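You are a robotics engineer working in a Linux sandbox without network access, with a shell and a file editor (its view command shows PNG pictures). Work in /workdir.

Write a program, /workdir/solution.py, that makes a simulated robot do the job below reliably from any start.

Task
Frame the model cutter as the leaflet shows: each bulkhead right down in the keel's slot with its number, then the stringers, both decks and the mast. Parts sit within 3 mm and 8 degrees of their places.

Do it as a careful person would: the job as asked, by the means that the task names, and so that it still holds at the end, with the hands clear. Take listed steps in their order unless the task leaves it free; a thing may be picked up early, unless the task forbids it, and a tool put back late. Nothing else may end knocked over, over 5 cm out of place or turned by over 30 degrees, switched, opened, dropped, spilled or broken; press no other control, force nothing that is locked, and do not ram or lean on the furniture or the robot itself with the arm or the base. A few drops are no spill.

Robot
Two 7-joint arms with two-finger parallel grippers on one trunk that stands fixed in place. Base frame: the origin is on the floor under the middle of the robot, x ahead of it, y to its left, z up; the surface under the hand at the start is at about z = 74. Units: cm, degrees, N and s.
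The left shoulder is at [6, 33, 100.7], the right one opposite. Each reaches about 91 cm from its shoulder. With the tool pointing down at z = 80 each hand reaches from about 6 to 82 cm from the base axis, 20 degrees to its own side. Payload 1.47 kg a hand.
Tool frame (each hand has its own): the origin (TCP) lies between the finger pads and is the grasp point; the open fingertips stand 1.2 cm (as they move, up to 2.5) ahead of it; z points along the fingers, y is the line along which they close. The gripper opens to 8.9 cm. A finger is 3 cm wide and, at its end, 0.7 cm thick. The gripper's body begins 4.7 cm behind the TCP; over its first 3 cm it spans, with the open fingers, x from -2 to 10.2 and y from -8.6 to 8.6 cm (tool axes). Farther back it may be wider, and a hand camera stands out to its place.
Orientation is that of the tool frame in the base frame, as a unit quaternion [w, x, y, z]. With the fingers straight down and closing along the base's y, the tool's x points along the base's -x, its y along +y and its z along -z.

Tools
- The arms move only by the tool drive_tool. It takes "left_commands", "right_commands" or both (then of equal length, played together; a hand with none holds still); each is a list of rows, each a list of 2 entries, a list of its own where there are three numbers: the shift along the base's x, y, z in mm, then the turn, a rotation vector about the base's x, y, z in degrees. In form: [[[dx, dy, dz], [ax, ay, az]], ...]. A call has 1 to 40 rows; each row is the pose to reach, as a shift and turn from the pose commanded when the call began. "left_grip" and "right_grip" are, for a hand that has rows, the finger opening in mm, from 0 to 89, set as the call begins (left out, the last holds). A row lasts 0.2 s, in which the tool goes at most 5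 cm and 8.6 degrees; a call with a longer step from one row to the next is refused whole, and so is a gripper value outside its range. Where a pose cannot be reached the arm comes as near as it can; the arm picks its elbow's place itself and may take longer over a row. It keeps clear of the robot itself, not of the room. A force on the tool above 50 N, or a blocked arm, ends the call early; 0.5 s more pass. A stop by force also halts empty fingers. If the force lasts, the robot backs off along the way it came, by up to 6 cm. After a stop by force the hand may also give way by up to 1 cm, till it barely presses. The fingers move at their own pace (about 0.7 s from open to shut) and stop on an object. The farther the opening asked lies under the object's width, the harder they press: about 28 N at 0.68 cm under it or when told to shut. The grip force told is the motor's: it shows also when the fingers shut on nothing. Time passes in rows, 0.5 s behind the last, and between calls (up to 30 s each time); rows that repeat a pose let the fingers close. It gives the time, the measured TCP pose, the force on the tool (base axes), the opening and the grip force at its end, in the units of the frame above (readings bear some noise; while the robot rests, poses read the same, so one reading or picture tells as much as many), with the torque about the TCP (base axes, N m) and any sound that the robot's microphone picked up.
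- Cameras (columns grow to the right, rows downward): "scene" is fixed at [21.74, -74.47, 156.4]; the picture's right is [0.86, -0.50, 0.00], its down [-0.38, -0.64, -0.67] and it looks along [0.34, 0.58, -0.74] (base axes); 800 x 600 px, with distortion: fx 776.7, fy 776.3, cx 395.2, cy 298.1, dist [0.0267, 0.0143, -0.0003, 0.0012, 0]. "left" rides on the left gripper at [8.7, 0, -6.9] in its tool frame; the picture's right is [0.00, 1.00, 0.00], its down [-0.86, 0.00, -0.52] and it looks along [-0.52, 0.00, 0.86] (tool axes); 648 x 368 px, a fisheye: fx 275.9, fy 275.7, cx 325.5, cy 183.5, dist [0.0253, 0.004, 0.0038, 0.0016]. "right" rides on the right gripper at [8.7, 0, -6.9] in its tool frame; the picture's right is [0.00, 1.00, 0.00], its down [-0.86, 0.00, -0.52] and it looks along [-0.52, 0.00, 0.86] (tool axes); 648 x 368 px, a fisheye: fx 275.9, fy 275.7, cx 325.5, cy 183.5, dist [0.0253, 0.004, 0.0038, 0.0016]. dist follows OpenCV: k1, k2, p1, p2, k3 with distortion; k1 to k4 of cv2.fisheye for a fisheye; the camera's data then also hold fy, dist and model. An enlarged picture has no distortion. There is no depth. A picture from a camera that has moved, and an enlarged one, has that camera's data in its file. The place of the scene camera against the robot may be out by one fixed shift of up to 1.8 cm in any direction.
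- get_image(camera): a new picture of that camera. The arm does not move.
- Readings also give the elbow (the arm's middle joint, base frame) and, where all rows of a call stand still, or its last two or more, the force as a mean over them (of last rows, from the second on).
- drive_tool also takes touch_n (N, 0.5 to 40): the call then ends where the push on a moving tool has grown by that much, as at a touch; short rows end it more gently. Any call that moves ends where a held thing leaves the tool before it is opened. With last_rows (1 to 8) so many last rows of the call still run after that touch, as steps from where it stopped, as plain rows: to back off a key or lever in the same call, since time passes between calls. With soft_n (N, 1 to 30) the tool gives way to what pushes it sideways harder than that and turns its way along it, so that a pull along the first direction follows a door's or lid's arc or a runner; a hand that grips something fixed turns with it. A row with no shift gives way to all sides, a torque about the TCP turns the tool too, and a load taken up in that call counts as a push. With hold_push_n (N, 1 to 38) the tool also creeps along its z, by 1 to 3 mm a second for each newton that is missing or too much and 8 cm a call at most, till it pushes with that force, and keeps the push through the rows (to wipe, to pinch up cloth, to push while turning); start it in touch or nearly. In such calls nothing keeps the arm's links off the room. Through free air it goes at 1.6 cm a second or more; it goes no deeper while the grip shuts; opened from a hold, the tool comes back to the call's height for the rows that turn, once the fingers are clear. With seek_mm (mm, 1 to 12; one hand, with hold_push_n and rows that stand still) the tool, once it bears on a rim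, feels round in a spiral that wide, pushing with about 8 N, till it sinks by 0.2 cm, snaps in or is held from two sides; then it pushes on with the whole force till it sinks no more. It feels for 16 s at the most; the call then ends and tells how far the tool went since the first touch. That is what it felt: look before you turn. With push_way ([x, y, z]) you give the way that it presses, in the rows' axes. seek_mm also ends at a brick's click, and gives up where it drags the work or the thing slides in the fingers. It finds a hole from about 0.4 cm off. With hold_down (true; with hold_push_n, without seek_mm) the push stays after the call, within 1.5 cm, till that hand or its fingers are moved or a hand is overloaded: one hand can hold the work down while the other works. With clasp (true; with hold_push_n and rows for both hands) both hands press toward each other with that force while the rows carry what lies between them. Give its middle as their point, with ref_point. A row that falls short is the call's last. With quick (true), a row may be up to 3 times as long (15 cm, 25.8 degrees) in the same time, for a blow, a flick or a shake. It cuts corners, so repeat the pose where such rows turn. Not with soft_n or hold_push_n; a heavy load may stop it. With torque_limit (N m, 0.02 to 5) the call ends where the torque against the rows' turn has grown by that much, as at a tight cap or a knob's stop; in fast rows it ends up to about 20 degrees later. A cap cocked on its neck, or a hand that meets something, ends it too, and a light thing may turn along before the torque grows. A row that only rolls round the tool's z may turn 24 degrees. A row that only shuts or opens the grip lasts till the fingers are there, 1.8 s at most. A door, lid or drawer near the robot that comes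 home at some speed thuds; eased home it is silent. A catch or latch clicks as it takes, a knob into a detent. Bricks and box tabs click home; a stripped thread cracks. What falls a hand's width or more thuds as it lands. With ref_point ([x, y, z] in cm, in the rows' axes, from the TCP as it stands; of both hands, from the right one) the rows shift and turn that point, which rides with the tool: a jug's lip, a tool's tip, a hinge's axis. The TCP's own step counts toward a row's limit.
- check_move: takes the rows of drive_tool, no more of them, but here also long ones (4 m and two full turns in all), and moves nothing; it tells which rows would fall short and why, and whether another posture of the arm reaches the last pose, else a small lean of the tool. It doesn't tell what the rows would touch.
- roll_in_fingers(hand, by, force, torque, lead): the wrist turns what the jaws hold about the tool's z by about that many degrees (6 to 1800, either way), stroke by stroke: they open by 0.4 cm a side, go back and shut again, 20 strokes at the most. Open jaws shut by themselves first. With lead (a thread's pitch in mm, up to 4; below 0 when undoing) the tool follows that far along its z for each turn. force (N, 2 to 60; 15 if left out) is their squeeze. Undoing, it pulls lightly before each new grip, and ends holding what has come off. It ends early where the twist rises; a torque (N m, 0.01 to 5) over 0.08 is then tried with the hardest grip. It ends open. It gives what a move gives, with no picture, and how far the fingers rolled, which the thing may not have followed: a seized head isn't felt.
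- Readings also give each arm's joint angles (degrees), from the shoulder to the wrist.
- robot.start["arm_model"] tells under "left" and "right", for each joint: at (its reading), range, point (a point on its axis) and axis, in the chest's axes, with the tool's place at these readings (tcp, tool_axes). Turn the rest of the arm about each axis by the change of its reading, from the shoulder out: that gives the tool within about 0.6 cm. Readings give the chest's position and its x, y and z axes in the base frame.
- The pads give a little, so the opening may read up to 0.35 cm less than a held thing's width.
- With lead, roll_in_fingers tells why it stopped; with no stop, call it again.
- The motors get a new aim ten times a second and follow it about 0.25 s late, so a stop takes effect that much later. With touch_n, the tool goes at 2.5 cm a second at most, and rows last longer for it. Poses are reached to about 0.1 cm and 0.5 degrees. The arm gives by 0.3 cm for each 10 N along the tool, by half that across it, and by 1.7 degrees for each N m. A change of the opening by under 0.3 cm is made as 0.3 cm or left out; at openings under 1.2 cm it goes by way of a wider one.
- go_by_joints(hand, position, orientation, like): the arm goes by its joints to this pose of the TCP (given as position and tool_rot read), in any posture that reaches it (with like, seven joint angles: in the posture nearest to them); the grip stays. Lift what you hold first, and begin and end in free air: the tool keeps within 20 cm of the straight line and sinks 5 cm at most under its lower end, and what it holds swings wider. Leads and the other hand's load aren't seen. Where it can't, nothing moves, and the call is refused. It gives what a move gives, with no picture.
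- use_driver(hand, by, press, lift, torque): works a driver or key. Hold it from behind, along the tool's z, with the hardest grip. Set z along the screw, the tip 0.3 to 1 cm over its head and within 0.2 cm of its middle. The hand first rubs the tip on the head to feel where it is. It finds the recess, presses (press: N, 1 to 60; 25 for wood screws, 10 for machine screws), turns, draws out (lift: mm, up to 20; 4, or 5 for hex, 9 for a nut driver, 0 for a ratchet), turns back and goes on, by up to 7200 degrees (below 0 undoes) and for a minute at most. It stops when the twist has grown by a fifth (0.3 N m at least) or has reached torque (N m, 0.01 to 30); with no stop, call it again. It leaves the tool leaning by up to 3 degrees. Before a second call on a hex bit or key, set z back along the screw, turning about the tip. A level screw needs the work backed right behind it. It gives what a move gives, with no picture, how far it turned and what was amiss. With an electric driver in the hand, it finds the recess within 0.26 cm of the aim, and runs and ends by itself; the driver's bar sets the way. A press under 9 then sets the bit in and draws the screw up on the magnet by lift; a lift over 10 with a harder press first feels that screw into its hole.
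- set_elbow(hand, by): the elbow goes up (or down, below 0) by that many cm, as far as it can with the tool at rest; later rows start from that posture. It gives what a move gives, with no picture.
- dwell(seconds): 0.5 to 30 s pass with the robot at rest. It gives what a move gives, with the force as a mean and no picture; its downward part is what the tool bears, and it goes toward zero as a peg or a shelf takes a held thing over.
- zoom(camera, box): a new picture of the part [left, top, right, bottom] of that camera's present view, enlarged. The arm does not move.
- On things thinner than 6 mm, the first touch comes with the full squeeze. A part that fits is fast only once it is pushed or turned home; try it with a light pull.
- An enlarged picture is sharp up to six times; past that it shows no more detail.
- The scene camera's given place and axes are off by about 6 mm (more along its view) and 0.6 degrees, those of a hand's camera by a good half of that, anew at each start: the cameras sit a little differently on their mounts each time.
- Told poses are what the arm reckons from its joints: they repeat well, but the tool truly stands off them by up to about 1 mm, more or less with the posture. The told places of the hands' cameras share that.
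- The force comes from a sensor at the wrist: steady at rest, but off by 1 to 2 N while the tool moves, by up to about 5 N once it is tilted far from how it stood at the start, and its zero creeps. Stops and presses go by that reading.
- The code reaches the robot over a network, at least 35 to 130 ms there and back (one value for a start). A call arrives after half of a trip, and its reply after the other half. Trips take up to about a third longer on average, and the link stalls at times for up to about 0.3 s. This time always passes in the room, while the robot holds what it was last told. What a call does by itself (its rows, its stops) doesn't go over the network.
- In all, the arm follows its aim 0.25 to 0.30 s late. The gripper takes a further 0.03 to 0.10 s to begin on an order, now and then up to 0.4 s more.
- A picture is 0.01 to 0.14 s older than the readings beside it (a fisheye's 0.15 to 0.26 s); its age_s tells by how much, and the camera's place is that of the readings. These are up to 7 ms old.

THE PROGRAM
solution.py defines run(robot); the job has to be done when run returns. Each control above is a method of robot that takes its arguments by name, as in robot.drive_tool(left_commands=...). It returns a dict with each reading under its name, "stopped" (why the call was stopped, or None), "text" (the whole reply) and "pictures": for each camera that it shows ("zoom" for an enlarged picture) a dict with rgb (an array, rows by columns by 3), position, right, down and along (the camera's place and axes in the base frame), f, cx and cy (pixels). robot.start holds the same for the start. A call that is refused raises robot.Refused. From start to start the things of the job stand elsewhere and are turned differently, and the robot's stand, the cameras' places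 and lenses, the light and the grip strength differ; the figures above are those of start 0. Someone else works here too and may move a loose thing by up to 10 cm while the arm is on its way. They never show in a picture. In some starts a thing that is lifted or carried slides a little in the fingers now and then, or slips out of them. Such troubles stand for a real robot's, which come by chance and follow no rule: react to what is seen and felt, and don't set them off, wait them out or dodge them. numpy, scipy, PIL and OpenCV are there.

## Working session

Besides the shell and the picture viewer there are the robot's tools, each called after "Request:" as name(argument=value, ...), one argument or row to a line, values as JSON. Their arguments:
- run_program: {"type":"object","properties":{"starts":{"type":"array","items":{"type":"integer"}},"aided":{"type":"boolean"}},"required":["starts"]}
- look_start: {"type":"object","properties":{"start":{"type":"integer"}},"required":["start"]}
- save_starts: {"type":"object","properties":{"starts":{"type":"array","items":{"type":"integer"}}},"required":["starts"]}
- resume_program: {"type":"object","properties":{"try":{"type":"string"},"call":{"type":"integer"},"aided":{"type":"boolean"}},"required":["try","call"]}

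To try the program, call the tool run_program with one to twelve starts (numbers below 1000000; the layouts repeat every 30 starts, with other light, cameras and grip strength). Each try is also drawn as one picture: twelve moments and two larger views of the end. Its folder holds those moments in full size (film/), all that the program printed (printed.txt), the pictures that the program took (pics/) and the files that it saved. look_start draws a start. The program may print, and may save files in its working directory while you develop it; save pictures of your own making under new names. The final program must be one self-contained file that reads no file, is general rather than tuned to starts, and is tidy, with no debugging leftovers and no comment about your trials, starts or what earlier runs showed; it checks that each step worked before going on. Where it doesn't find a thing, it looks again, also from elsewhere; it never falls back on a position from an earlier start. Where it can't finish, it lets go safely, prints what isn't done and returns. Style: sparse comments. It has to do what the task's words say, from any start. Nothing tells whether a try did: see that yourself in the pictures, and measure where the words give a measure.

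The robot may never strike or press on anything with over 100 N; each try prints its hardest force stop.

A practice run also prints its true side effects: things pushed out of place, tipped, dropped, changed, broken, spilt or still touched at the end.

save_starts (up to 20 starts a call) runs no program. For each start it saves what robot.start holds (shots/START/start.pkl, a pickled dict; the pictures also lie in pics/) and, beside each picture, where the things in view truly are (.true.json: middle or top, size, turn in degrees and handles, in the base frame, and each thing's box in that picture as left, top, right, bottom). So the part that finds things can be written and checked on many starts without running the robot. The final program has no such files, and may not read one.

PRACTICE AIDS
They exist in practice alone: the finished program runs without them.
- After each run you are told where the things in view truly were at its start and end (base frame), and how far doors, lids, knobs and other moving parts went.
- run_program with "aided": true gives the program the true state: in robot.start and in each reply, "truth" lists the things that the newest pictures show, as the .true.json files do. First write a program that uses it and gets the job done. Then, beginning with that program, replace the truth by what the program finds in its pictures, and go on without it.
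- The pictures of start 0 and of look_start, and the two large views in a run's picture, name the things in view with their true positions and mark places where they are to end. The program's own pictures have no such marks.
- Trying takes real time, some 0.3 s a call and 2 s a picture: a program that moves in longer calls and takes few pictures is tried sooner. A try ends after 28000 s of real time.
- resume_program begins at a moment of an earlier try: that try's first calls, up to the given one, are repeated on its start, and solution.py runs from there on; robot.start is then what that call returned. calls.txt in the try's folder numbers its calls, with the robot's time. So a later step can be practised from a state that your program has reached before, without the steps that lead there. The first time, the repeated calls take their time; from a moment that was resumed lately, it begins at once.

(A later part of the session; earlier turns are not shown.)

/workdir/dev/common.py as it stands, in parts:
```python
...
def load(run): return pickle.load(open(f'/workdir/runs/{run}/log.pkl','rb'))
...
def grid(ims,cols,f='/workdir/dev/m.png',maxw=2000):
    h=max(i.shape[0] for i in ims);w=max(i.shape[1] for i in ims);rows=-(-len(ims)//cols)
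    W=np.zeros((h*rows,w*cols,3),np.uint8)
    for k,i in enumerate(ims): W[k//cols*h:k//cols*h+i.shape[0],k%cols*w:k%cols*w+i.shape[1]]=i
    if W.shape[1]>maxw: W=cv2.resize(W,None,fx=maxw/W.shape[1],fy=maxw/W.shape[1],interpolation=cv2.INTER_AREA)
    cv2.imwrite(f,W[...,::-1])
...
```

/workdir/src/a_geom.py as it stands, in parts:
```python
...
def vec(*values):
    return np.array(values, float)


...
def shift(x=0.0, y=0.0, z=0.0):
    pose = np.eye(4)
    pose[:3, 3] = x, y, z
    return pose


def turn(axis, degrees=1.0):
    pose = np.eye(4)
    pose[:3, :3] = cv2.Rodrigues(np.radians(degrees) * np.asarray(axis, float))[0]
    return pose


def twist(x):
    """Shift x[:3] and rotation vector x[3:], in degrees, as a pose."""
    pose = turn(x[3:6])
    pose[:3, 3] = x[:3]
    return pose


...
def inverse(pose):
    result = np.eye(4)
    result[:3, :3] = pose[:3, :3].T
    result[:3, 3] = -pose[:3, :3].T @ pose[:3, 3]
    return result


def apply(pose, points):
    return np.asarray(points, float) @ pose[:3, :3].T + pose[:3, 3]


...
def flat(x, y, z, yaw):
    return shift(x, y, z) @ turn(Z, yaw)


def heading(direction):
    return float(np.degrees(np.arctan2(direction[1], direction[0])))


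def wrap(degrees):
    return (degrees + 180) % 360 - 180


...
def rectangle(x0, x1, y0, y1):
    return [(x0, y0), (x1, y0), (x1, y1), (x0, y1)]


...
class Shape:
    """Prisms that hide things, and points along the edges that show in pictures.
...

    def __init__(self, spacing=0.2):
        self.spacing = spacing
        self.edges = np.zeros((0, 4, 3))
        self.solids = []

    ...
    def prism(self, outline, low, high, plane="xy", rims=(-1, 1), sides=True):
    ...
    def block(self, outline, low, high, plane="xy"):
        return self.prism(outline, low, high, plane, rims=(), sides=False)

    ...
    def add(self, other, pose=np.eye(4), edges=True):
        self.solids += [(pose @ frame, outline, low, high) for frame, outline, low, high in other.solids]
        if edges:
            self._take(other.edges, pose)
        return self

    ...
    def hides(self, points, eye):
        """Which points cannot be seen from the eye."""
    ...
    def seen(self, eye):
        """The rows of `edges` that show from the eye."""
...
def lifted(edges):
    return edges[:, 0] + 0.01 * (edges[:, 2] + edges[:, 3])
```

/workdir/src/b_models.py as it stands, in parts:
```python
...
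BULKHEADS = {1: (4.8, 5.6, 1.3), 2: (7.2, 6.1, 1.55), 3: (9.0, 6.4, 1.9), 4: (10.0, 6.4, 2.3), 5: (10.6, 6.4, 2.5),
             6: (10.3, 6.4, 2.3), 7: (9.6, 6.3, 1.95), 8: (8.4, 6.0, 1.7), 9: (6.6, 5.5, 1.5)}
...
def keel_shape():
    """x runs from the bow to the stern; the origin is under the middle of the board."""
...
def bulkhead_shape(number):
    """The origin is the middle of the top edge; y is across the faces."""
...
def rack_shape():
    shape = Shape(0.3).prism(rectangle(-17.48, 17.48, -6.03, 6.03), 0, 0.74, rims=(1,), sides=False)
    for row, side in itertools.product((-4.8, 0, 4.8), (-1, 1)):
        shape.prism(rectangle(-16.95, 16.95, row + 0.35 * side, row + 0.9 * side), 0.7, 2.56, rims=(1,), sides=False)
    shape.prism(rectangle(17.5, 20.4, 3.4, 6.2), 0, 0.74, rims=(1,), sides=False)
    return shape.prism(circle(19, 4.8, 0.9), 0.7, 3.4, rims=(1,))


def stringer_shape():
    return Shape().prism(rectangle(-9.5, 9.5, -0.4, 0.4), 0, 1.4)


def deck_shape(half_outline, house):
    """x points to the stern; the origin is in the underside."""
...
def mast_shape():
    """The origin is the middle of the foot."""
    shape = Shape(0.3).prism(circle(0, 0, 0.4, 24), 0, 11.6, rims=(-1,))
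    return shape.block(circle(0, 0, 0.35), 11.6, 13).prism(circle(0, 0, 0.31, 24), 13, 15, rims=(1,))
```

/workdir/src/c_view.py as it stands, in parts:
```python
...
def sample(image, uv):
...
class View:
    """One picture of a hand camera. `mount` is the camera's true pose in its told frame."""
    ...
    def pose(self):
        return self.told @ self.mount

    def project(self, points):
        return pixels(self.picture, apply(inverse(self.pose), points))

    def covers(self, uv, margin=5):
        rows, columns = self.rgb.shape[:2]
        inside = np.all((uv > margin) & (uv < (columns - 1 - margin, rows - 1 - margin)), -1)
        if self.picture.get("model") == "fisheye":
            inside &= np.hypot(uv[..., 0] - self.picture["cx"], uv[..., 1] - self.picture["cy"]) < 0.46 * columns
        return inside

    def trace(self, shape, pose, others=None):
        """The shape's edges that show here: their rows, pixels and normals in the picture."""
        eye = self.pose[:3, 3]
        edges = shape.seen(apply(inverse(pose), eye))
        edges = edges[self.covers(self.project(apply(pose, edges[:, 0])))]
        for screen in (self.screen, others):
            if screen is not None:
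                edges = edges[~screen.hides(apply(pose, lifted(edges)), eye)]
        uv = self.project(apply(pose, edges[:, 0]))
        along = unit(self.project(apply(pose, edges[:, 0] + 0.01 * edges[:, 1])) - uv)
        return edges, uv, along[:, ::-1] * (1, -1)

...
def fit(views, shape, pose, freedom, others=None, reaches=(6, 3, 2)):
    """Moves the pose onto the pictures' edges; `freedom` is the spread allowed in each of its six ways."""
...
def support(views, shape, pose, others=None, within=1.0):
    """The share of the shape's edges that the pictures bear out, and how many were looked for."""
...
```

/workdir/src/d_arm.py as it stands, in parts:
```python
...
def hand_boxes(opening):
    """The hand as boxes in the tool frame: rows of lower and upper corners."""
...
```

View /workdir/dev/m.png

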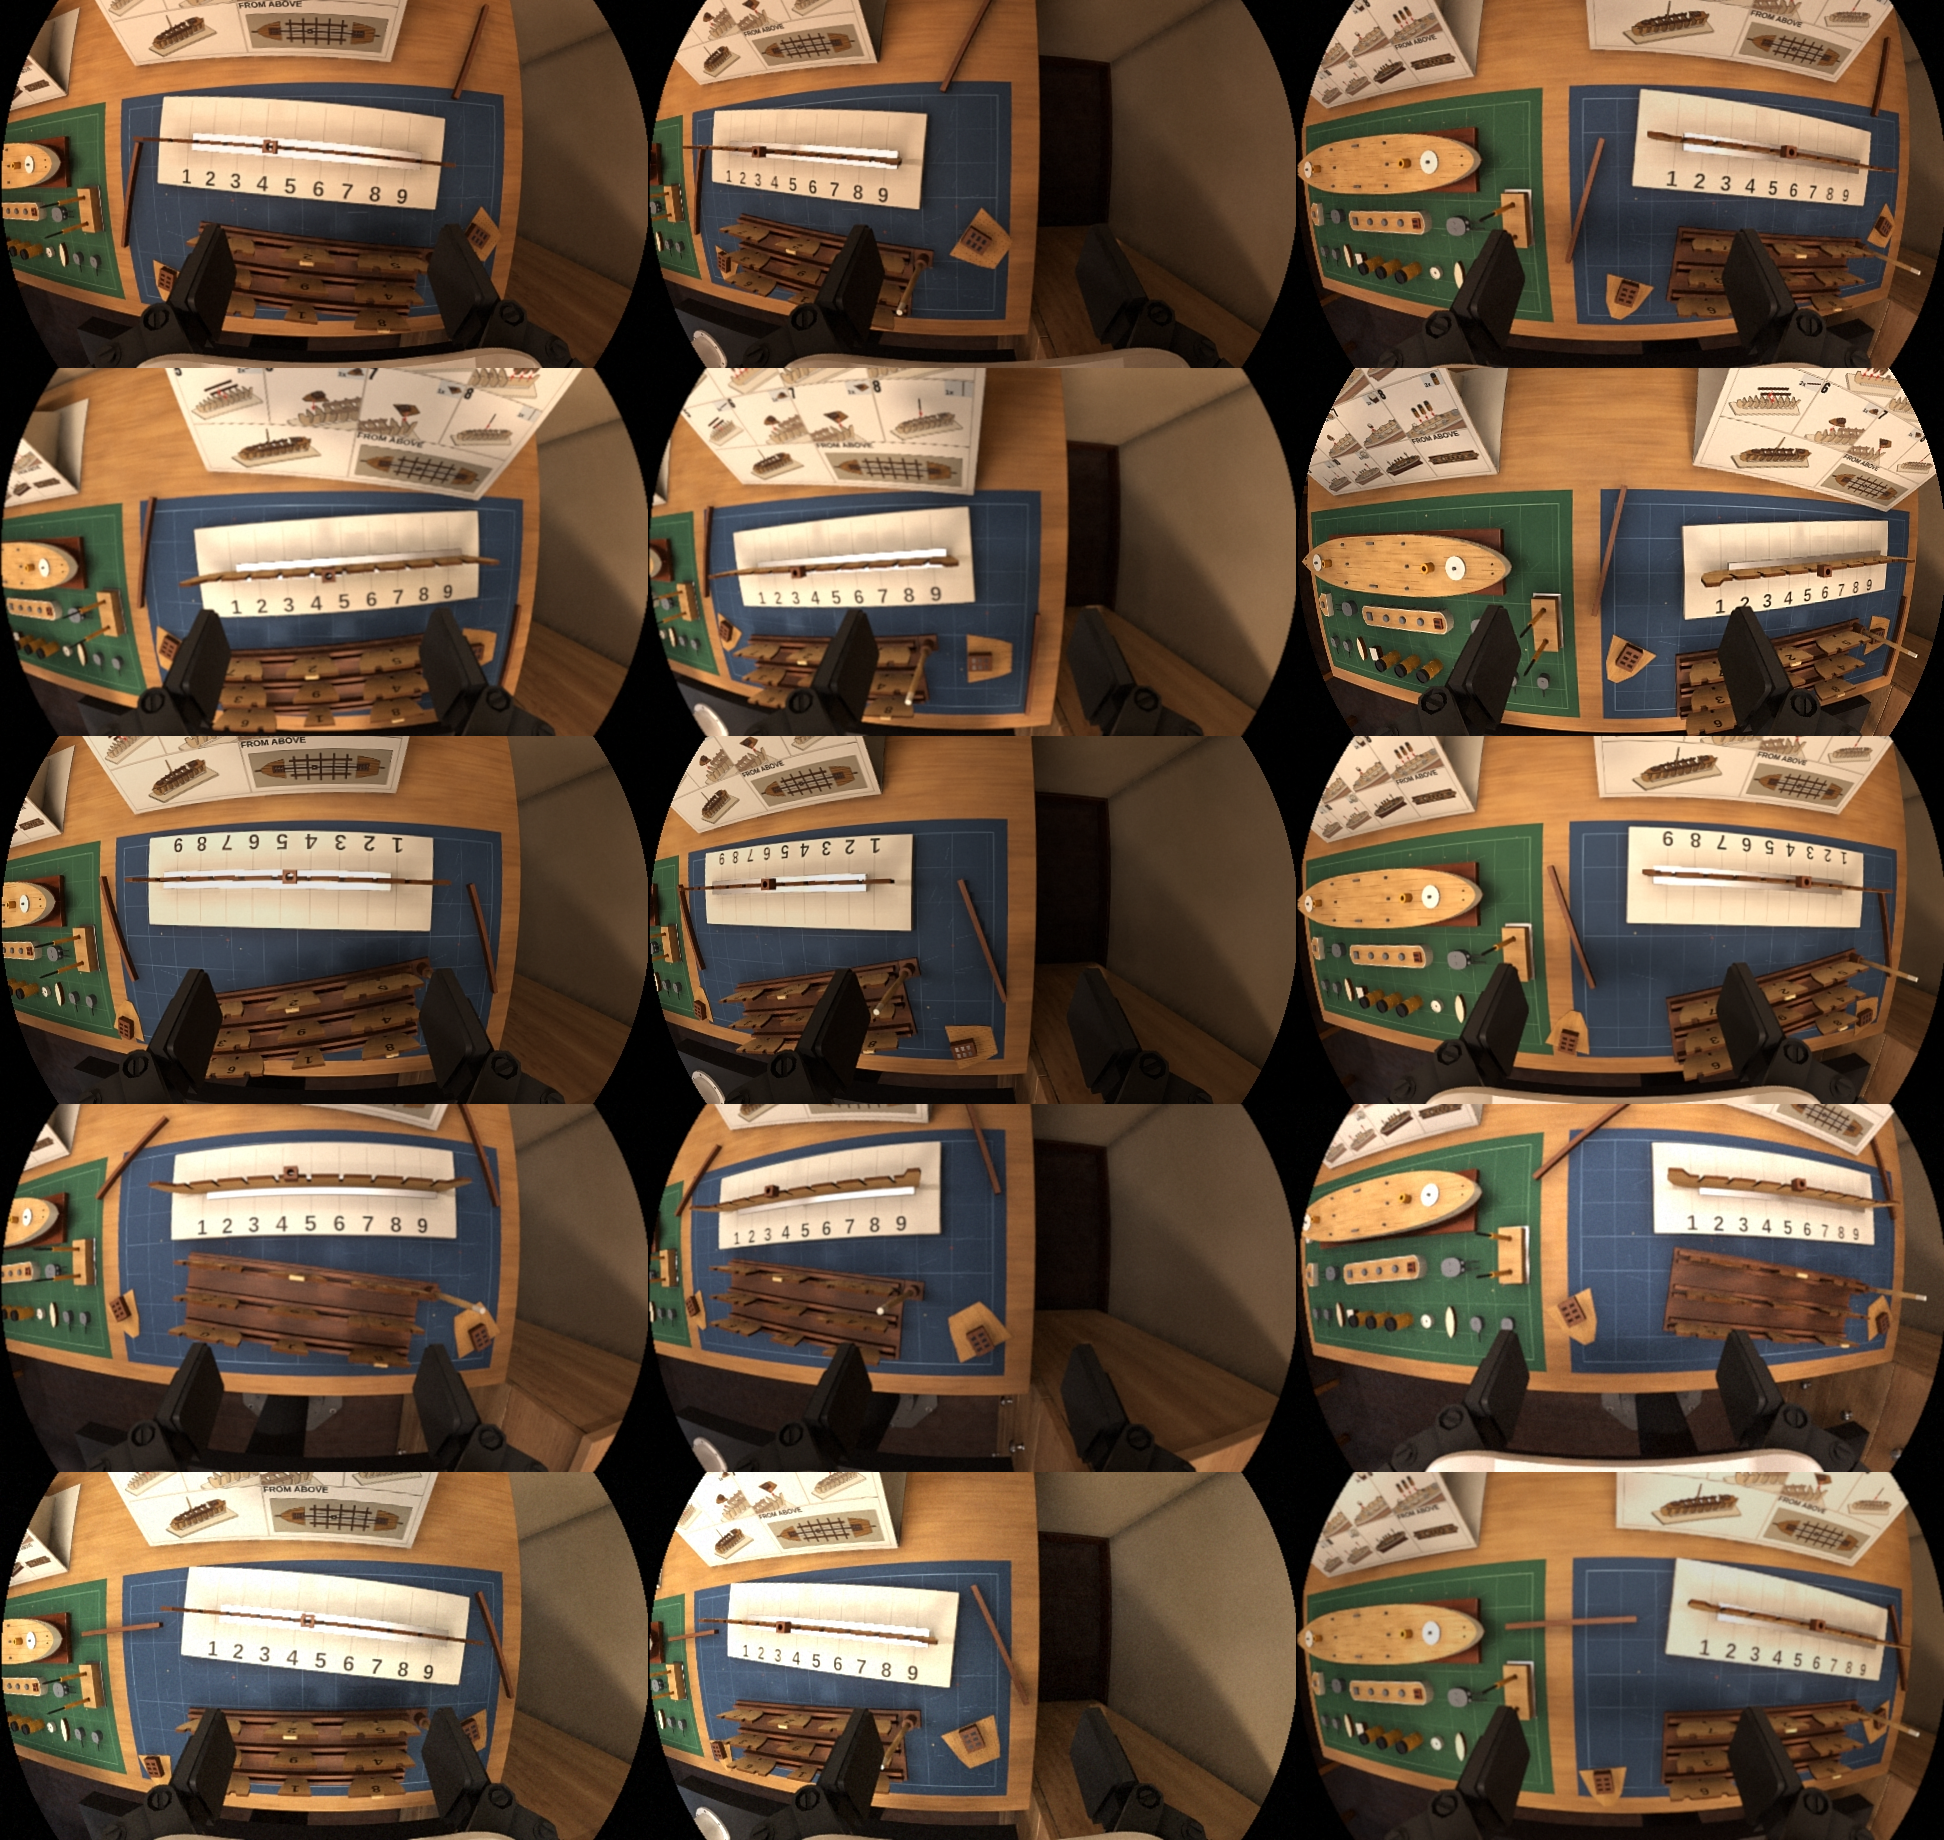

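```bash
cd /workdir; cat >> src/c_view.py <<'E'


def nearby(view, shape, pose, moves, others=None, count=3):
    """The poses, among these moves of the given one, whose edges lie best on the picture's."""
    edges, uv, normal = view.trace(shape, pose, others)
    if len(edges) < 10:
        return [pose]
    some = slice(None, None, 1 + len(edges) // 250)
    points, normal = edges[some, 0], normal[some]
    poses = pose @ np.array([twist(move) for move in moves])
    uv = view.project(points @ poses[:, :3, :3].transpose(0, 2, 1) + poses[:, None, :3, 3])
    strength = np.max([view.strength(uv + side * normal, normal) for side in (-1.5, 0, 1.5)], 0)
    score = (strength / (strength + 6)).mean(1)
    best = []
    while len(best) < count and score.max() > 0:
        best.append(score.argmax())
        score[np.linalg.norm(uv - uv[best[-1]], axis=2).mean(1) < 4] = 0
    return [poses[k] for k in best] or [pose]


def lattice(*ways):
    """All moves made of one value for each of the six ways."""
    return np.array(list(itertools.product(*[np.atleast_1d(way) for way in ways])), float)


def spread(limit, step):
    return np.arange(-round(limit / step), round(limit / step) + 1) * step


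def edge_maps(view, xs, ys, level):
    """How clearly an edge runs through each cell of a level plane, for twelve directions."""
    ground = np.stack(np.broadcast_arrays(xs[:, None], ys[None], level), -1)
    uv = view.project(ground)
    image = cv2.GaussianBlur(sample(view.rgb, uv), (0, 0), 0.5)
    dx, dy = (cv2.Scharr(image, cv2.CV_32F, *way, scale=1 / 32) for way in ((0, 1), (1, 0)))
    xx, xy, yy = (dx * dx).sum(2), (dx * dy).sum(2), (dy * dy).sum(2)
    maps = []
    for angle in np.radians(np.arange(0, 180, 15)):
        c, s = float(np.cos(angle)), float(np.sin(angle))
        along = np.abs(xx * c * c + 2 * xy * c * s + yy * s * s)
        strength = np.maximum(np.sqrt(np.abs(xx + yy - along)) - 1.5 * np.sqrt(along), 0) * view.covers(uv)
        clear = cv2.dilate(strength / (strength + 8), np.ones((2, 2), np.uint8))
        maps.append(clear - 0.5 * cv2.blur(clear, (15, 15)))
    return maps


def sweep(view, shape, rest, region, count):
    """Likely poses of a shape that lies as `rest`, anywhere in the region and turned any way."""
    edges = Shape().add(shape, rest).edges
    edges = edges[(edges[:, 2:, 2].max(1) > 0.99) & ~shape.hides(apply(inverse(rest), lifted(edges)),
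                                                                 apply(inverse(rest), 1000 * Z))]
    edges = edges[np.random.default_rng(0).permutation(len(edges))[:140]]
    radius = np.linalg.norm(edges[:, 0, :2], axis=1).max()
    cell = np.clip(radius / 45, 0.17, 0.4)
    rim = int(radius / cell) + 2
    xs, ys = (np.arange(low - rim * cell, high + rim * cell, cell) for low, high in region)
    heights = edges[:, 0, 2]
    bands = np.round(heights / 0.8)
    maps = {band: edge_maps(view, xs, ys, np.median(heights[bands == band])) for band in set(bands)}
    size = len(xs) - 2 * rim, len(ys) - 2 * rim
    peaks = []
    for yaw in np.arange(0, 360, np.degrees(2 * cell / radius)):
        points, ways = apply(turn(Z, yaw), edges[:, 0]), apply(turn(Z, yaw), edges[:, 1])
        corners = np.round(points[:, :2] / cell).astype(int) + rim
        bins = np.round(np.degrees(np.arctan2(ways[:, 1], ways[:, 0])) / 15).astype(int) % 12
        score = np.zeros(size, np.float32)
        for (i, j), band, k in zip(corners, bands, bins):
            score += maps[band][k][i:i + size[0], j:j + size[1]]
        for _ in range(3):
            i, j = np.unravel_index(score.argmax(), size)
            peaks.append((score[i, j], xs[i + rim], ys[j + rim], yaw))
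            score[max(i - rim // 2, 0):i + rim // 2, max(j - rim // 2, 0):j + rim // 2] = 0
    best = []
    for _, x, y, yaw in sorted(peaks, reverse=True):
        if all(np.hypot(x - a, y - b) > radius / 5 or abs(wrap(yaw - c)) > 20 for a, b, c in best):
            best.append((x, y, yaw))
            if len(best) == count:
                break
    return [flat(x, y, 0, yaw) @ rest for x, y, yaw in best]
E
cat >> dev/common.py <<'E'
import json
def truth(s):
    T={}
    for c in ('scene','left','right'):
        for t in json.load(open(f'/workdir/shots/{s%30}/pics/000_{c}.true.json'))['things']: T[(t['name'],tuple(t['centre']))]=t
    return list(T.values())
def fingers_of(e):
    f=Shape()
    for low,high in hand_boxes(e['opening'])[2:]: f.block(rectangle(low[0]-.1,high[0]+.1,low[1]-.06,high[1]+.06),low[2],high[2]+.1)
    return Shape().add(f,e['tool'])
def view_of(e): return View(e['pic'],e['mount'],fingers_of(e))
E
cat > dev/t.py <<'E'
exec(open('/workdir/dev/common.py').read())
SH={'keel':keel_shape(),'nine':rack_shape().add(mast_shape(),shift(19,4.8,.8)),'stringer':stringer_shape(),'fore':deck_shape([(-3.7,.8),(-1.1,2.5),(3.7,3.8)],1.75),'aft':deck_shape([(-3.5,4.4),(1.3,3.4),(3.5,2.6)],-1.55)}
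for s in (0,1,3,5,7,8,13,14,16,22,24,27):
    V=[view_of(e) for e in load(f'008_start{s}')]; TT=truth(s); out=[]
    t0=time.time()
    for name,sh in SH.items():
        good={};bad=[]
        tr=[t for t in TT if name in t['name']]
        for k,v in enumerate(V):
            if name in('keel','nine') and k: continue
            for r,P in enumerate(sweep(v,sh,shift(z=74),((20,85),(-58,30)),6)):
                P=fit([v],sh,P,(.5,.5,.3,.5,.5,3),reaches=(4,2)); su,n=support([v],sh,P)
                ok=[i for i,t in enumerate(tr) if np.hypot(*(P[:2,3]-t['centre'][:2]))<1.3 and abs(wrap((heading(P[:3,0])-t['yaw'])*(2 if name=='stringer' else 1)))<10]
                if ok: good.setdefault(ok[0],{}).setdefault(k,(r,round(su,2)))
                else: bad.append((round(su,2),k,int(P[0,3]),int(P[1,3])))
        out.append(f"{name} "+' / '.join(' '.join(f'v{k}r{r}:{su}' for k,(r,su) in good.get(i,{}).items()) or 'MISS' for i in range(len(tr)))+f' bad{tuple(map(float,max(bad)))}')
    print(s,round(time.time()-t0),' | '.join(out),flush=True)
E
python3 dev/t.py
```

```text
0 11 keel v0r0:0.9 bad(0.53, 0.0, 55.0, -21.0) | nine MISS bad(0.32, 0.0, 47.0, 18.0) | stringer MISS / MISS bad(0.9, 2.0, 57.0, 1.0) | fore v0r0:0.89 v1r0:0.7 v2r0:0.79 bad(0.54, 1.0, 42.0, -40.0) | aft v0r0:0.77 v1r0:0.81 v2r0:0.71 bad(0.52, 2.0, 36.0, 12.0)
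1 11 keel v0r0:0.44 bad(0.31, 0.0, 63.0, -3.0) | nine MISS bad(0.48, 0.0, 35.0, -12.0) | stringer MISS / MISS bad(0.6, 2.0, 57.0, -2.0) | fore v0r0:0.8 v1r0:0.8 v2r0:0.85 bad(0.63, 1.0, 41.0, 12.0) | aft v0r0:0.81 v1r0:0.88 v2r0:0.72 bad(0.68, 0.0, 39.0, 10.0)
3 11 keel v0r0:0.88 bad(0.51, 0.0, 64.0, -34.0) | nine MISS bad(0.34, 0.0, 71.0, -24.0) | stringer MISS / MISS bad(0.66, 1.0, 63.0, -30.0) | fore v0r0:0.83 v1r0:0.72 v2r0:0.89 bad(0.53, 2.0, 48.0, 10.0) | aft v0r0:0.81 v1r0:0.85 bad(0.6, 0.0, 49.0, 7.0)
5 11 keel v0r0:0.9 bad(0.65, 0.0, 56.0, -11.0) | nine MISS bad(0.3, 0.0, 70.0, -12.0) | stringer MISS / MISS bad(0.96, 1.0, 54.0, -19.0) | fore v0r0:0.77 v1r0:0.61 v2r0:0.76 bad(0.54, 1.0, 37.0, -36.0) | aft v1r0:0.85 v2r0:0.65 bad(0.5, 2.0, 38.0, 19.0)
7 10 keel v0r0:0.9 bad(0.49, 0.0, 57.0, -34.0) | nine MISS bad(0.33, 0.0, 65.0, -9.0) | stringer MISS / MISS bad(0.92, 1.0, 58.0, -2.0) | fore v1r0:0.81 v2r0:0.84 bad(0.62, 1.0, 38.0, 6.0) | aft v0r0:0.6 v1r0:0.79 v2r2:0.54 bad(0.55, 1.0, 35.0, 5.0)
8 10 keel v0r0:0.83 bad(0.45, 0.0, 49.0, -4.0) | nine MISS bad(0.46, 0.0, 32.0, -14.0) | stringer MISS / MISS bad(0.69, 2.0, 57.0, -24.0) | fore v0r0:0.9 v1r0:0.61 v2r0:0.88 bad(0.56, 2.0, 37.0, 11.0) | aft v1r0:0.79 bad(0.6, 2.0, 34.0, 13.0)
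13 10 keel v0r0:0.91 bad(0.64, 0.0, 57.0, -7.0) | nine MISS bad(0.53, 0.0, 33.0, -12.0) | stringer MISS / MISS bad(0.91, 0.0, 58.0, 4.0) | fore v0r0:0.82 v2r0:0.77 bad(0.71, 1.0, 33.0, 23.0) | aft v1r0:0.85 v2r0:0.67 bad(0.62, 2.0, 33.0, 22.0)
14 10 keel v0r0:0.75 bad(0.37, 0.0, 69.0, 3.0) | nine MISS bad(0.48, 0.0, 51.0, -9.0) | stringer MISS / MISS bad(0.88, 0.0, 69.0, -3.0) | fore v0r0:0.82 v1r0:0.74 v2r0:0.85 bad(0.57, 0.0, 43.0, -37.0) | aft v0r0:0.85 v1r0:0.9 bad(0.64, 2.0, 42.0, -41.0)
16 10 keel v0r0:0.88 bad(0.39, 0.0, 52.0, -16.0) | nine MISS bad(0.62, 0.0, 31.0, -15.0) | stringer MISS / MISS bad(0.98, 1.0, 52.0, -24.0) | fore v1r0:0.79 v2r0:0.81 bad(0.54, 2.0, 22.0, 12.0) | aft v1r0:0.76 v2r0:0.57 bad(0.51, 1.0, 26.0, 13.0)
22 10 keel v0r0:0.88 bad(0.43, 0.0, 65.0, -9.0) | nine MISS bad(0.41, 0.0, 72.0, -15.0) | stringer MISS / MISS bad(0.6, 0.0, 60.0, -18.0) | fore v0r0:0.83 v1r0:0.71 v2r0:0.78 bad(0.53, 2.0, 54.0, 6.0) | aft v0r0:0.71 v1r0:0.77 v2r2:0.61 bad(0.56, 0.0, 52.0, 9.0)
24 10 keel v0r0:0.88 bad(0.59, 0.0, 66.0, -11.0) | nine v0r4:0.38 bad(0.54, 0.0, 50.0, -9.0) | stringer MISS / MISS bad(0.61, 2.0, 60.0, -3.0) | fore v0r0:0.74 v1r0:0.66 v2r0:0.84 bad(0.54, 0.0, 50.0, 22.0) | aft v0r0:0.77 v1r0:0.83 v2r2:0.64 bad(0.54, 0.0, 47.0, 21.0)
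27 10 keel v0r0:0.9 bad(0.5, 0.0, 55.0, -25.0) | nine MISS bad(0.26, 0.0, 69.0, 0.0) | stringer MISS / MISS bad(0.88, 1.0, 58.0, 5.0) | fore v0r0:0.27 v1r0:0.61 v2r0:0.79 bad(0.46, 2.0, 31.0, 17.0) | aft v1r0:0.8 v2r1:0.59 bad(0.5, 1.0, 33.0, 17.0)
```

```bash
cd /workdir; cat > dev/t.py <<'E'
exec(open('/workdir/dev/common.py').read())
K=keel_shape(); ims=[]
for s in (0,1,13,24,27,16):
    V=[view_of(e) for e in load(f'008_start{s}')]
    for v in (V[0],V[2]):
        rgb=cv2.GaussianBlur(v.rgb,(0,0),.7)+6
        a=np.log(rgb[...,0]/rgb[...,1]); b=np.log(rgb[...,1]/rgb[...,2])
        # table reference: brightest-chroma mode
        ims.append(np.clip(np.dstack([a*400,a*400,a*400]),0,255).astype(np.uint8))
        ims.append(np.clip(np.dstack([(a-.6*b)*700+50]*3),0,255).astype(np.uint8))
grid(ims,4)
E
python3 dev/t.py
```

```text
(no output)
```

View /workdir/dev/m.png

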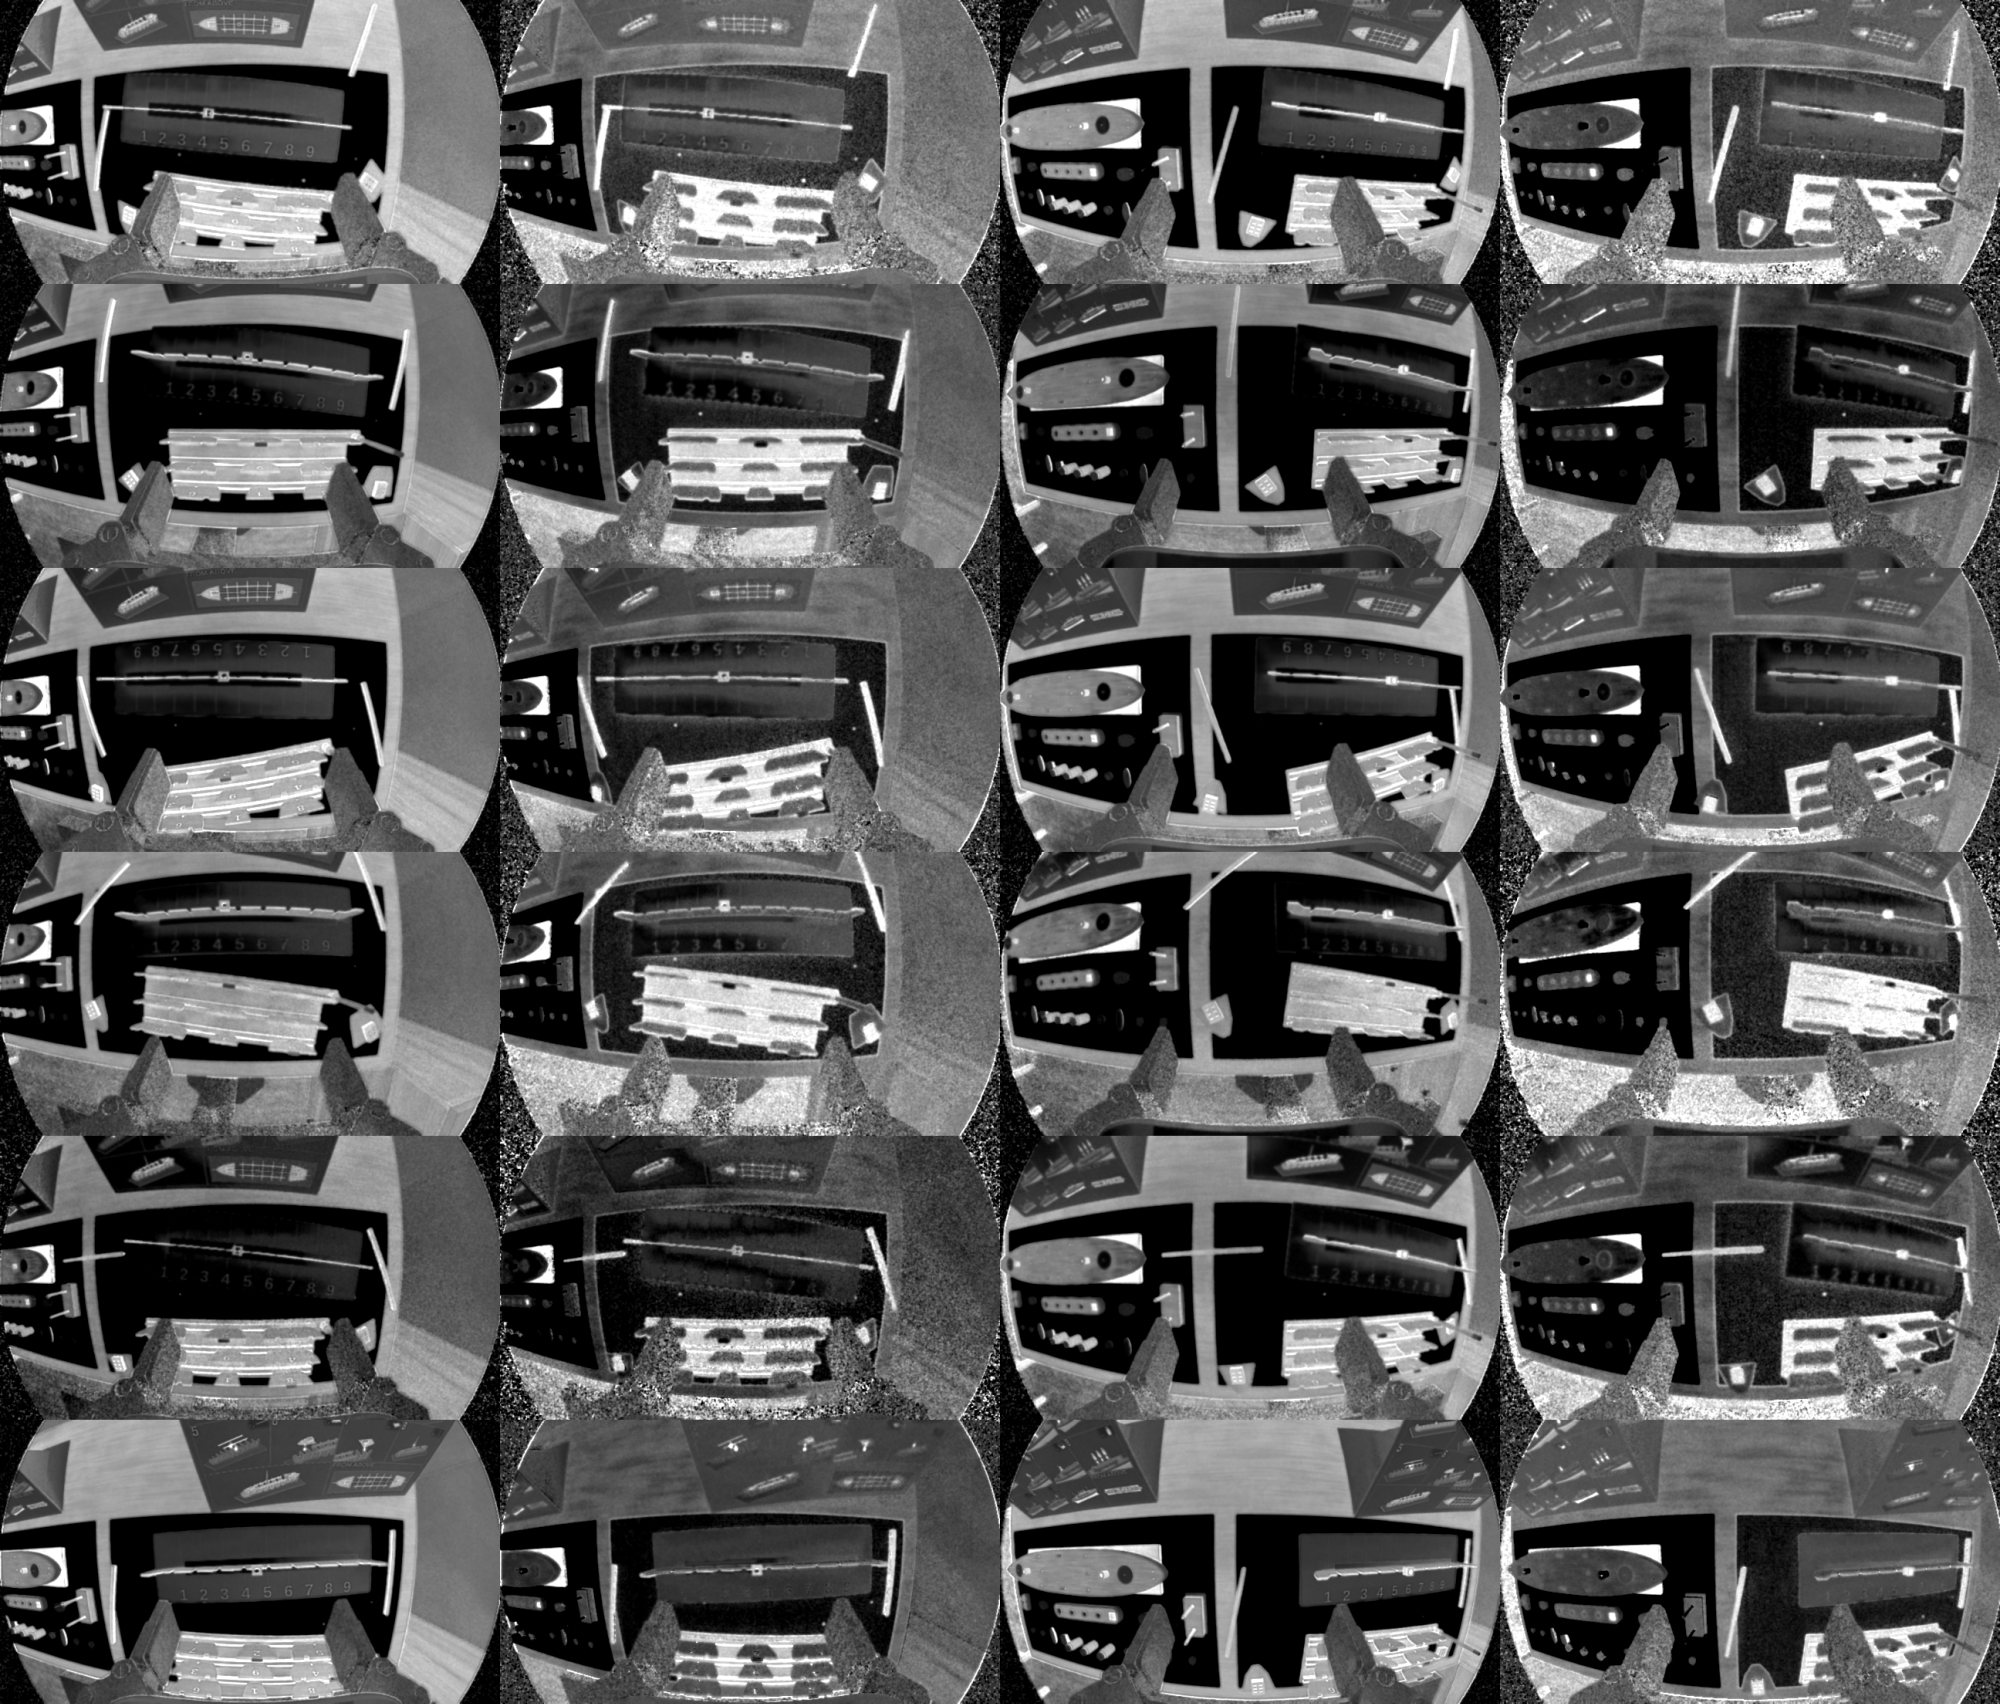

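```bash
cd /workdir; python3 - <<'E'
s=open('/workdir/src/c_view.py').read()
s=s[:s.index('def edge_maps(')]+'''def edge_maps(image):
    """How clearly an edge runs through each cell, for normals 15 degrees apart."""
    dx, dy = (cv2.Scharr(image, cv2.CV_32F, *way, scale=1 / 32) for way in ((0, 1), (1, 0)))
    xx, xy, yy = (dx * dx).sum(2), (dx * dy).sum(2), (dy * dy).sum(2)
    maps = []
    for angle in np.radians(np.arange(0, 180, 15)):
        c, s = float(np.cos(angle)), float(np.sin(angle))
        across = np.abs(xx * c * c + 2 * xy * c * s + yy * s * s)
        strength = np.maximum(np.sqrt(across) - 1.5 * np.sqrt(np.abs(xx + yy - across)), 0)
        clear = cv2.dilate(strength / (strength + 8), np.ones((2, 2), np.uint8))
        maps.append(clear - 0.5 * cv2.blur(clear, (15, 15)))
    return maps * 2


def redness(rgb):
    """High for mahogany; low for the mat, the table and the pale wood."""
    r, g, b = np.moveaxis(np.log(rgb + 6), -1, 0)
    return r - 1.6 * g + 0.6 * b


def mahogany_maps(image, cell):
    """How clearly mahogany ends in each cell, for outward normals 15 degrees apart."""
    red = cv2.GaussianBlur(redness(image), (0, 0), 0.7)
    maps = []
    for angle in np.radians(np.arange(0, 360, 15)):
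        inside, outside = (cv2.warpAffine(red, np.c_[np.eye(2), offset / cell * vec(np.sin(angle), np.cos(angle))],
                                          red.shape[::-1]) for offset in (0.4, -0.9))
        maps.append(np.tanh((inside - outside) / 0.15))
    return maps


def sweep(view, shape, rest, region, others=None, count=5):
    """Likely poses of a shape that lies as `rest`, anywhere in the region and turned any way."""
    lying = Shape().add(shape, rest)
    edges = lying.edges[(lying.edges[:, 2:, 2].max(1) > 0.99) & ~lying.hides(lifted(lying.edges), 1000 * Z)]
    normals = np.cross(edges[:, 1], Z)
    normals *= np.where((normals * edges[:, 2:].sum(1)).sum(1) < 0, -1, 1)[:, None]
    chosen = np.random.default_rng(0).permutation(len(edges))
    if shape.mahogany:
        chosen = chosen[~lying.hides((edges[:, 0] + normals)[chosen] * (1, 1, 0), 1000 * Z)]
    points, normals = edges[chosen[:120], 0], normals[chosen[:120]]
    radius = np.linalg.norm(points[:, :2], axis=1).max()
    cell = np.clip(radius / 40, 0.17, 0.4)
    rim = int(radius / cell) + 2
    xs, ys = (np.arange(low - rim * cell, high + rim * cell, cell) for low, high in region)
    bands, maps = np.round(points[:, 2] / 0.8), {}
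    for band in set(bands):
        ground = np.stack(np.broadcast_arrays(xs[:, None], ys[None], np.median(points[bands == band, 2])), -1)
        image = cv2.GaussianBlur(sample(view.rgb, view.project(ground)), (0, 0), 0.5)
        coarse = ground[1::3, 1::3]
        free = view.shows(coarse.reshape(-1, 3), others).reshape(coarse.shape[:2]).astype(np.float32)
        free = cv2.resize(cv2.erode(free, np.ones((3, 3), np.uint8)), image.shape[1::-1])
        maps[band] = [layer * free for layer in (mahogany_maps(image, cell) if shape.mahogany else edge_maps(image))]
    size = len(xs) - 2 * rim, len(ys) - 2 * rim
    peaks = []
    for yaw in np.arange(0, 360, np.degrees(2 * cell / radius)):
        corners = np.round(apply(turn(Z, yaw), points)[:, :2] / cell).astype(int) + rim
        bins = np.round((np.degrees(np.arctan2(normals[:, 1], normals[:, 0])) + yaw) / 15).astype(int) % 24
        score = np.zeros(size, np.float32)
        for (i, j), band, k in zip(corners, bands, bins):
            score += maps[band][k][i:i + size[0], j:j + size[1]]
        for _ in range(3):
            i, j = np.unravel_index(score.argmax(), size)
            peaks.append((score[i, j] / len(points), xs[i + rim], ys[j + rim], yaw))
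            score[max(i - rim, 0):i + rim, max(j - rim, 0):j + rim] = 0
    best = []
    for score, x, y, yaw in sorted(peaks, reverse=True):
        if len(best) < count and all(np.hypot(x - a, y - b) > radius or abs(wrap(yaw - c)) > 20 for _, a, b, c in best):
            best.append((score, x, y, yaw))
    return [(score, flat(x, y, 0, yaw) @ rest) for score, x, y, yaw in best]
'''
s=s.replace('''    def trace(self, shape, pose, others=None):
        """The shape's edges that show here: their rows, pixels and normals in the picture."""
        eye = self.pose[:3, 3]
        edges = shape.seen(apply(inverse(pose), eye))
        edges = edges[self.covers(self.project(apply(pose, edges[:, 0])))]
        for screen in (self.screen, others):
            if screen is not None:
                edges = edges[~screen.hides(apply(pose, lifted(edges)), eye)]
''','''    def shows(self, points, others=None):
        shown = self.covers(self.project(points))
        for screen in (self.screen, others):
            if screen is not None:
                shown[shown] = ~screen.hides(points[shown], self.pose[:3, 3])
        return shown

    def trace(self, shape, pose, others=None):
        """The shape's edges that show here: their rows, pixels and normals in the picture."""
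        edges = shape.seen(apply(inverse(pose), self.pose[:3, 3]))
        edges = edges[self.shows(apply(pose, lifted(edges)), others)]
''')
open('/workdir/src/c_view.py','w').write(s)
s=open('/workdir/src/a_geom.py').read()
s=s.replace('''spacing=0.2):
        self.spacing = spacing''','''spacing=0.2, mahogany=False):
        self.spacing, self.mahogany = spacing, mahogany''')
open('/workdir/src/a_geom.py','w').write(s)
s=open('/workdir/src/b_models.py').read()
s=s.replace("Shape(0.3).prism(rectangle(-17.48, 17.48, -6.03, 6.03), 0, 0.74, rims=(1,), sides=False)","Shape(0.3, mahogany=True)\n    shape.prism(rectangle(-17.48, 17.48, -6.03, 6.03), 0, 0.74, rims=(1,), sides=False)").replace("return Shape().prism(rectangle(-9.5","return Shape(mahogany=True).prism(rectangle(-9.5")
open('/workdir/src/b_models.py','w').write(s)
E
cat > dev/t.py <<'E'
exec(open('/workdir/dev/common.py').read())
SH={'keel':keel_shape(),'nine':rack_shape(),'stringer':stringer_shape()}
FULL=rack_shape().add(mast_shape(),shift(19,4.8,.8))
for k,n in enumerate([6,1,8,3,9,4,7,2,5]): FULL.add(bulkhead_shape(n),shift((k%3-1)*11.8,(k//3-1)*4.8,.8+BULKHEADS[n][1]))
for s in (0,1,3,5,7,8,13,14,16,22,24,27):
    V=[view_of(e) for e in load(f'008_start{s}')]; TT=truth(s); out=[]
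    t0=time.time(); O=Shape()
    for name,sh in SH.items():
        good={};bad=[(0,0,0,0,0)]
        tr=[t for t in TT if name in t['name']]
        for k,v in enumerate(V):
            if name in('keel','nine') and k: continue
            for r,(sc,P) in enumerate(sweep(v,sh,shift(z=74),((20,85),(-58,30)),O)):
                f=FULL if name=='nine' else sh
                if name!='stringer': P=nearby(v,f,P,lattice(spread(1.2,.3),spread(.9,.3),0,0,0,spread(2,1)),O,1)[0]
                P=fit([v],f,P,(.5,.5,.3,.5,.5,3),O,reaches=(4,2)); su,n=support([v],f,P,O)
                ok=[i for i,t in enumerate(tr) if np.hypot(*(P[:2,3]-t['centre'][:2]))<1.5 and abs(wrap((heading(P[:3,0])-t['yaw'])*(2 if name=='stringer' else 1)))<10]
                if ok: good.setdefault(ok[0],{}).setdefault(k,(r,int(sc*100),int(su*100)))
                else: bad.append((int(sc*100),int(su*100),k,int(P[0,3]),int(P[1,3])))
        if name!='stringer': O.add(f,flat(*tr[0]['centre'][:2],74,tr[0]['yaw']))
        out.append(f"{name} "+' / '.join(' '.join(f'v{k}r{r}:{sc},{su}' for k,(r,sc,su) in good.get(i,{}).items()) or 'MISS' for i in range(len(tr)))+f' bad{max(bad)}')
    print(s,round(time.time()-t0),' | '.join(out),flush=True)
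E
python3 dev/t.py
```

```text
0 3 keel v0r0:54,90 bad(44, 66, 0, 57, -9) | nine v0r0:52,66 bad(51, 35, 0, 37, -14) | stringer v0r0:79,70 v2r0:89,91 / v0r2:73,90 v2r2:58,84 bad(92, 35, 1, 58, -58)
1 3 keel v0r0:53,88 bad(40, 64, 0, 62, -15) | nine v0r0:67,53 bad(62, 43, 0, 45, -18) | stringer v0r2:80,99 v2r0:69,89 / v0r0:83,94 v1r0:87,77 bad(65, 42, 1, 68, 17)
3 3 keel v0r0:56,88 bad(41, 41, 0, 64, -22) | nine v0r0:65,74 bad(60, 49, 0, 43, -19) | stringer v0r2:72,98 v1r2:63,78 v2r0:66,81 / v0r0:79,85 v1r0:92,86 bad(67, 11, 0, 41, 28)
5 3 keel v0r0:54,90 bad(42, 65, 0, 56, -11) | nine v0r0:50,69 bad(46, 21, 0, 34, -14) | stringer v0r0:86,95 v1r4:59,82 v2r0:90,93 / v0r2:85,97 v1r0:83,80 bad(76, 33, 1, 61, -58)
7 3 keel v0r0:56,89 bad(39, 60, 0, 58, -22) | nine MISS bad(57, 19, 0, 55, 30) | stringer v0r0:88,54 v1r2:78,44 v2r0:82,84 / v0r2:73,93 v1r0:87,91 bad(61, 32, 0, 59, 29)
8 3 keel v0r0:47,83 bad(37, 58, 0, 50, -16) | nine MISS bad(44, 15, 0, 50, 30) | stringer v0r0:81,49 v1r2:67,37 v2r0:84,85 / v1r0:83,55 bad(67, 52, 0, 45, -46)
13 3 keel v0r0:55,90 bad(41, 63, 0, 57, -7) | nine v0r0:56,73 bad(53, 31, 0, 37, -16) | stringer v0r2:84,93 v2r0:84,90 / v0r0:91,94 v1r0:91,94 bad(89, 21, 1, 58, -57)
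14 3 keel v0r0:51,90 bad(37, 64, 0, 69, -9) | nine v0r0:66,41 bad(54, 41, 0, 52, -14) | stringer v0r0:89,92 v1r4:56,32 v2r0:85,91 / v0r2:60,94 bad(95, 40, 1, 58, -57)
16 3 keel v0r0:51,88 bad(38, 64, 0, 51, -16) | nine MISS bad(48, 16, 0, 65, 30) | stringer v0r2:69,53 v1r2:61,44 v2r0:79,88 / v0r0:86,98 v1r0:94,66 bad(66, 46, 0, 42, 29)
22 3 keel v0r0:54,88 bad(39, 59, 0, 66, -21) | nine v0r0:67,51 bad(59, 16, 0, 65, 28) | stringer v0r0:89,73 v1r2:85,51 v2r0:86,86 / v0r2:75,94 v1r0:91,69 bad(69, 17, 0, 47, 29)
24 3 keel v0r0:55,87 bad(41, 59, 0, 66, -11) | nine v0r0:65,56 bad(54, 31, 0, 48, -18) | stringer v0r0:85,45 v2r0:69,91 / MISS bad(90, 5, 1, 58, -57)
27 3 keel v0r0:57,90 bad(42, 61, 0, 56, -13) | nine v0r0:55,65 bad(51, 33, 0, 38, -18) | stringer v0r0:92,83 v2r0:89,89 / v0r2:81,94 v1r2:84,84 v2r2:54,32 bad(94, 14, 1, 60, -57)
```

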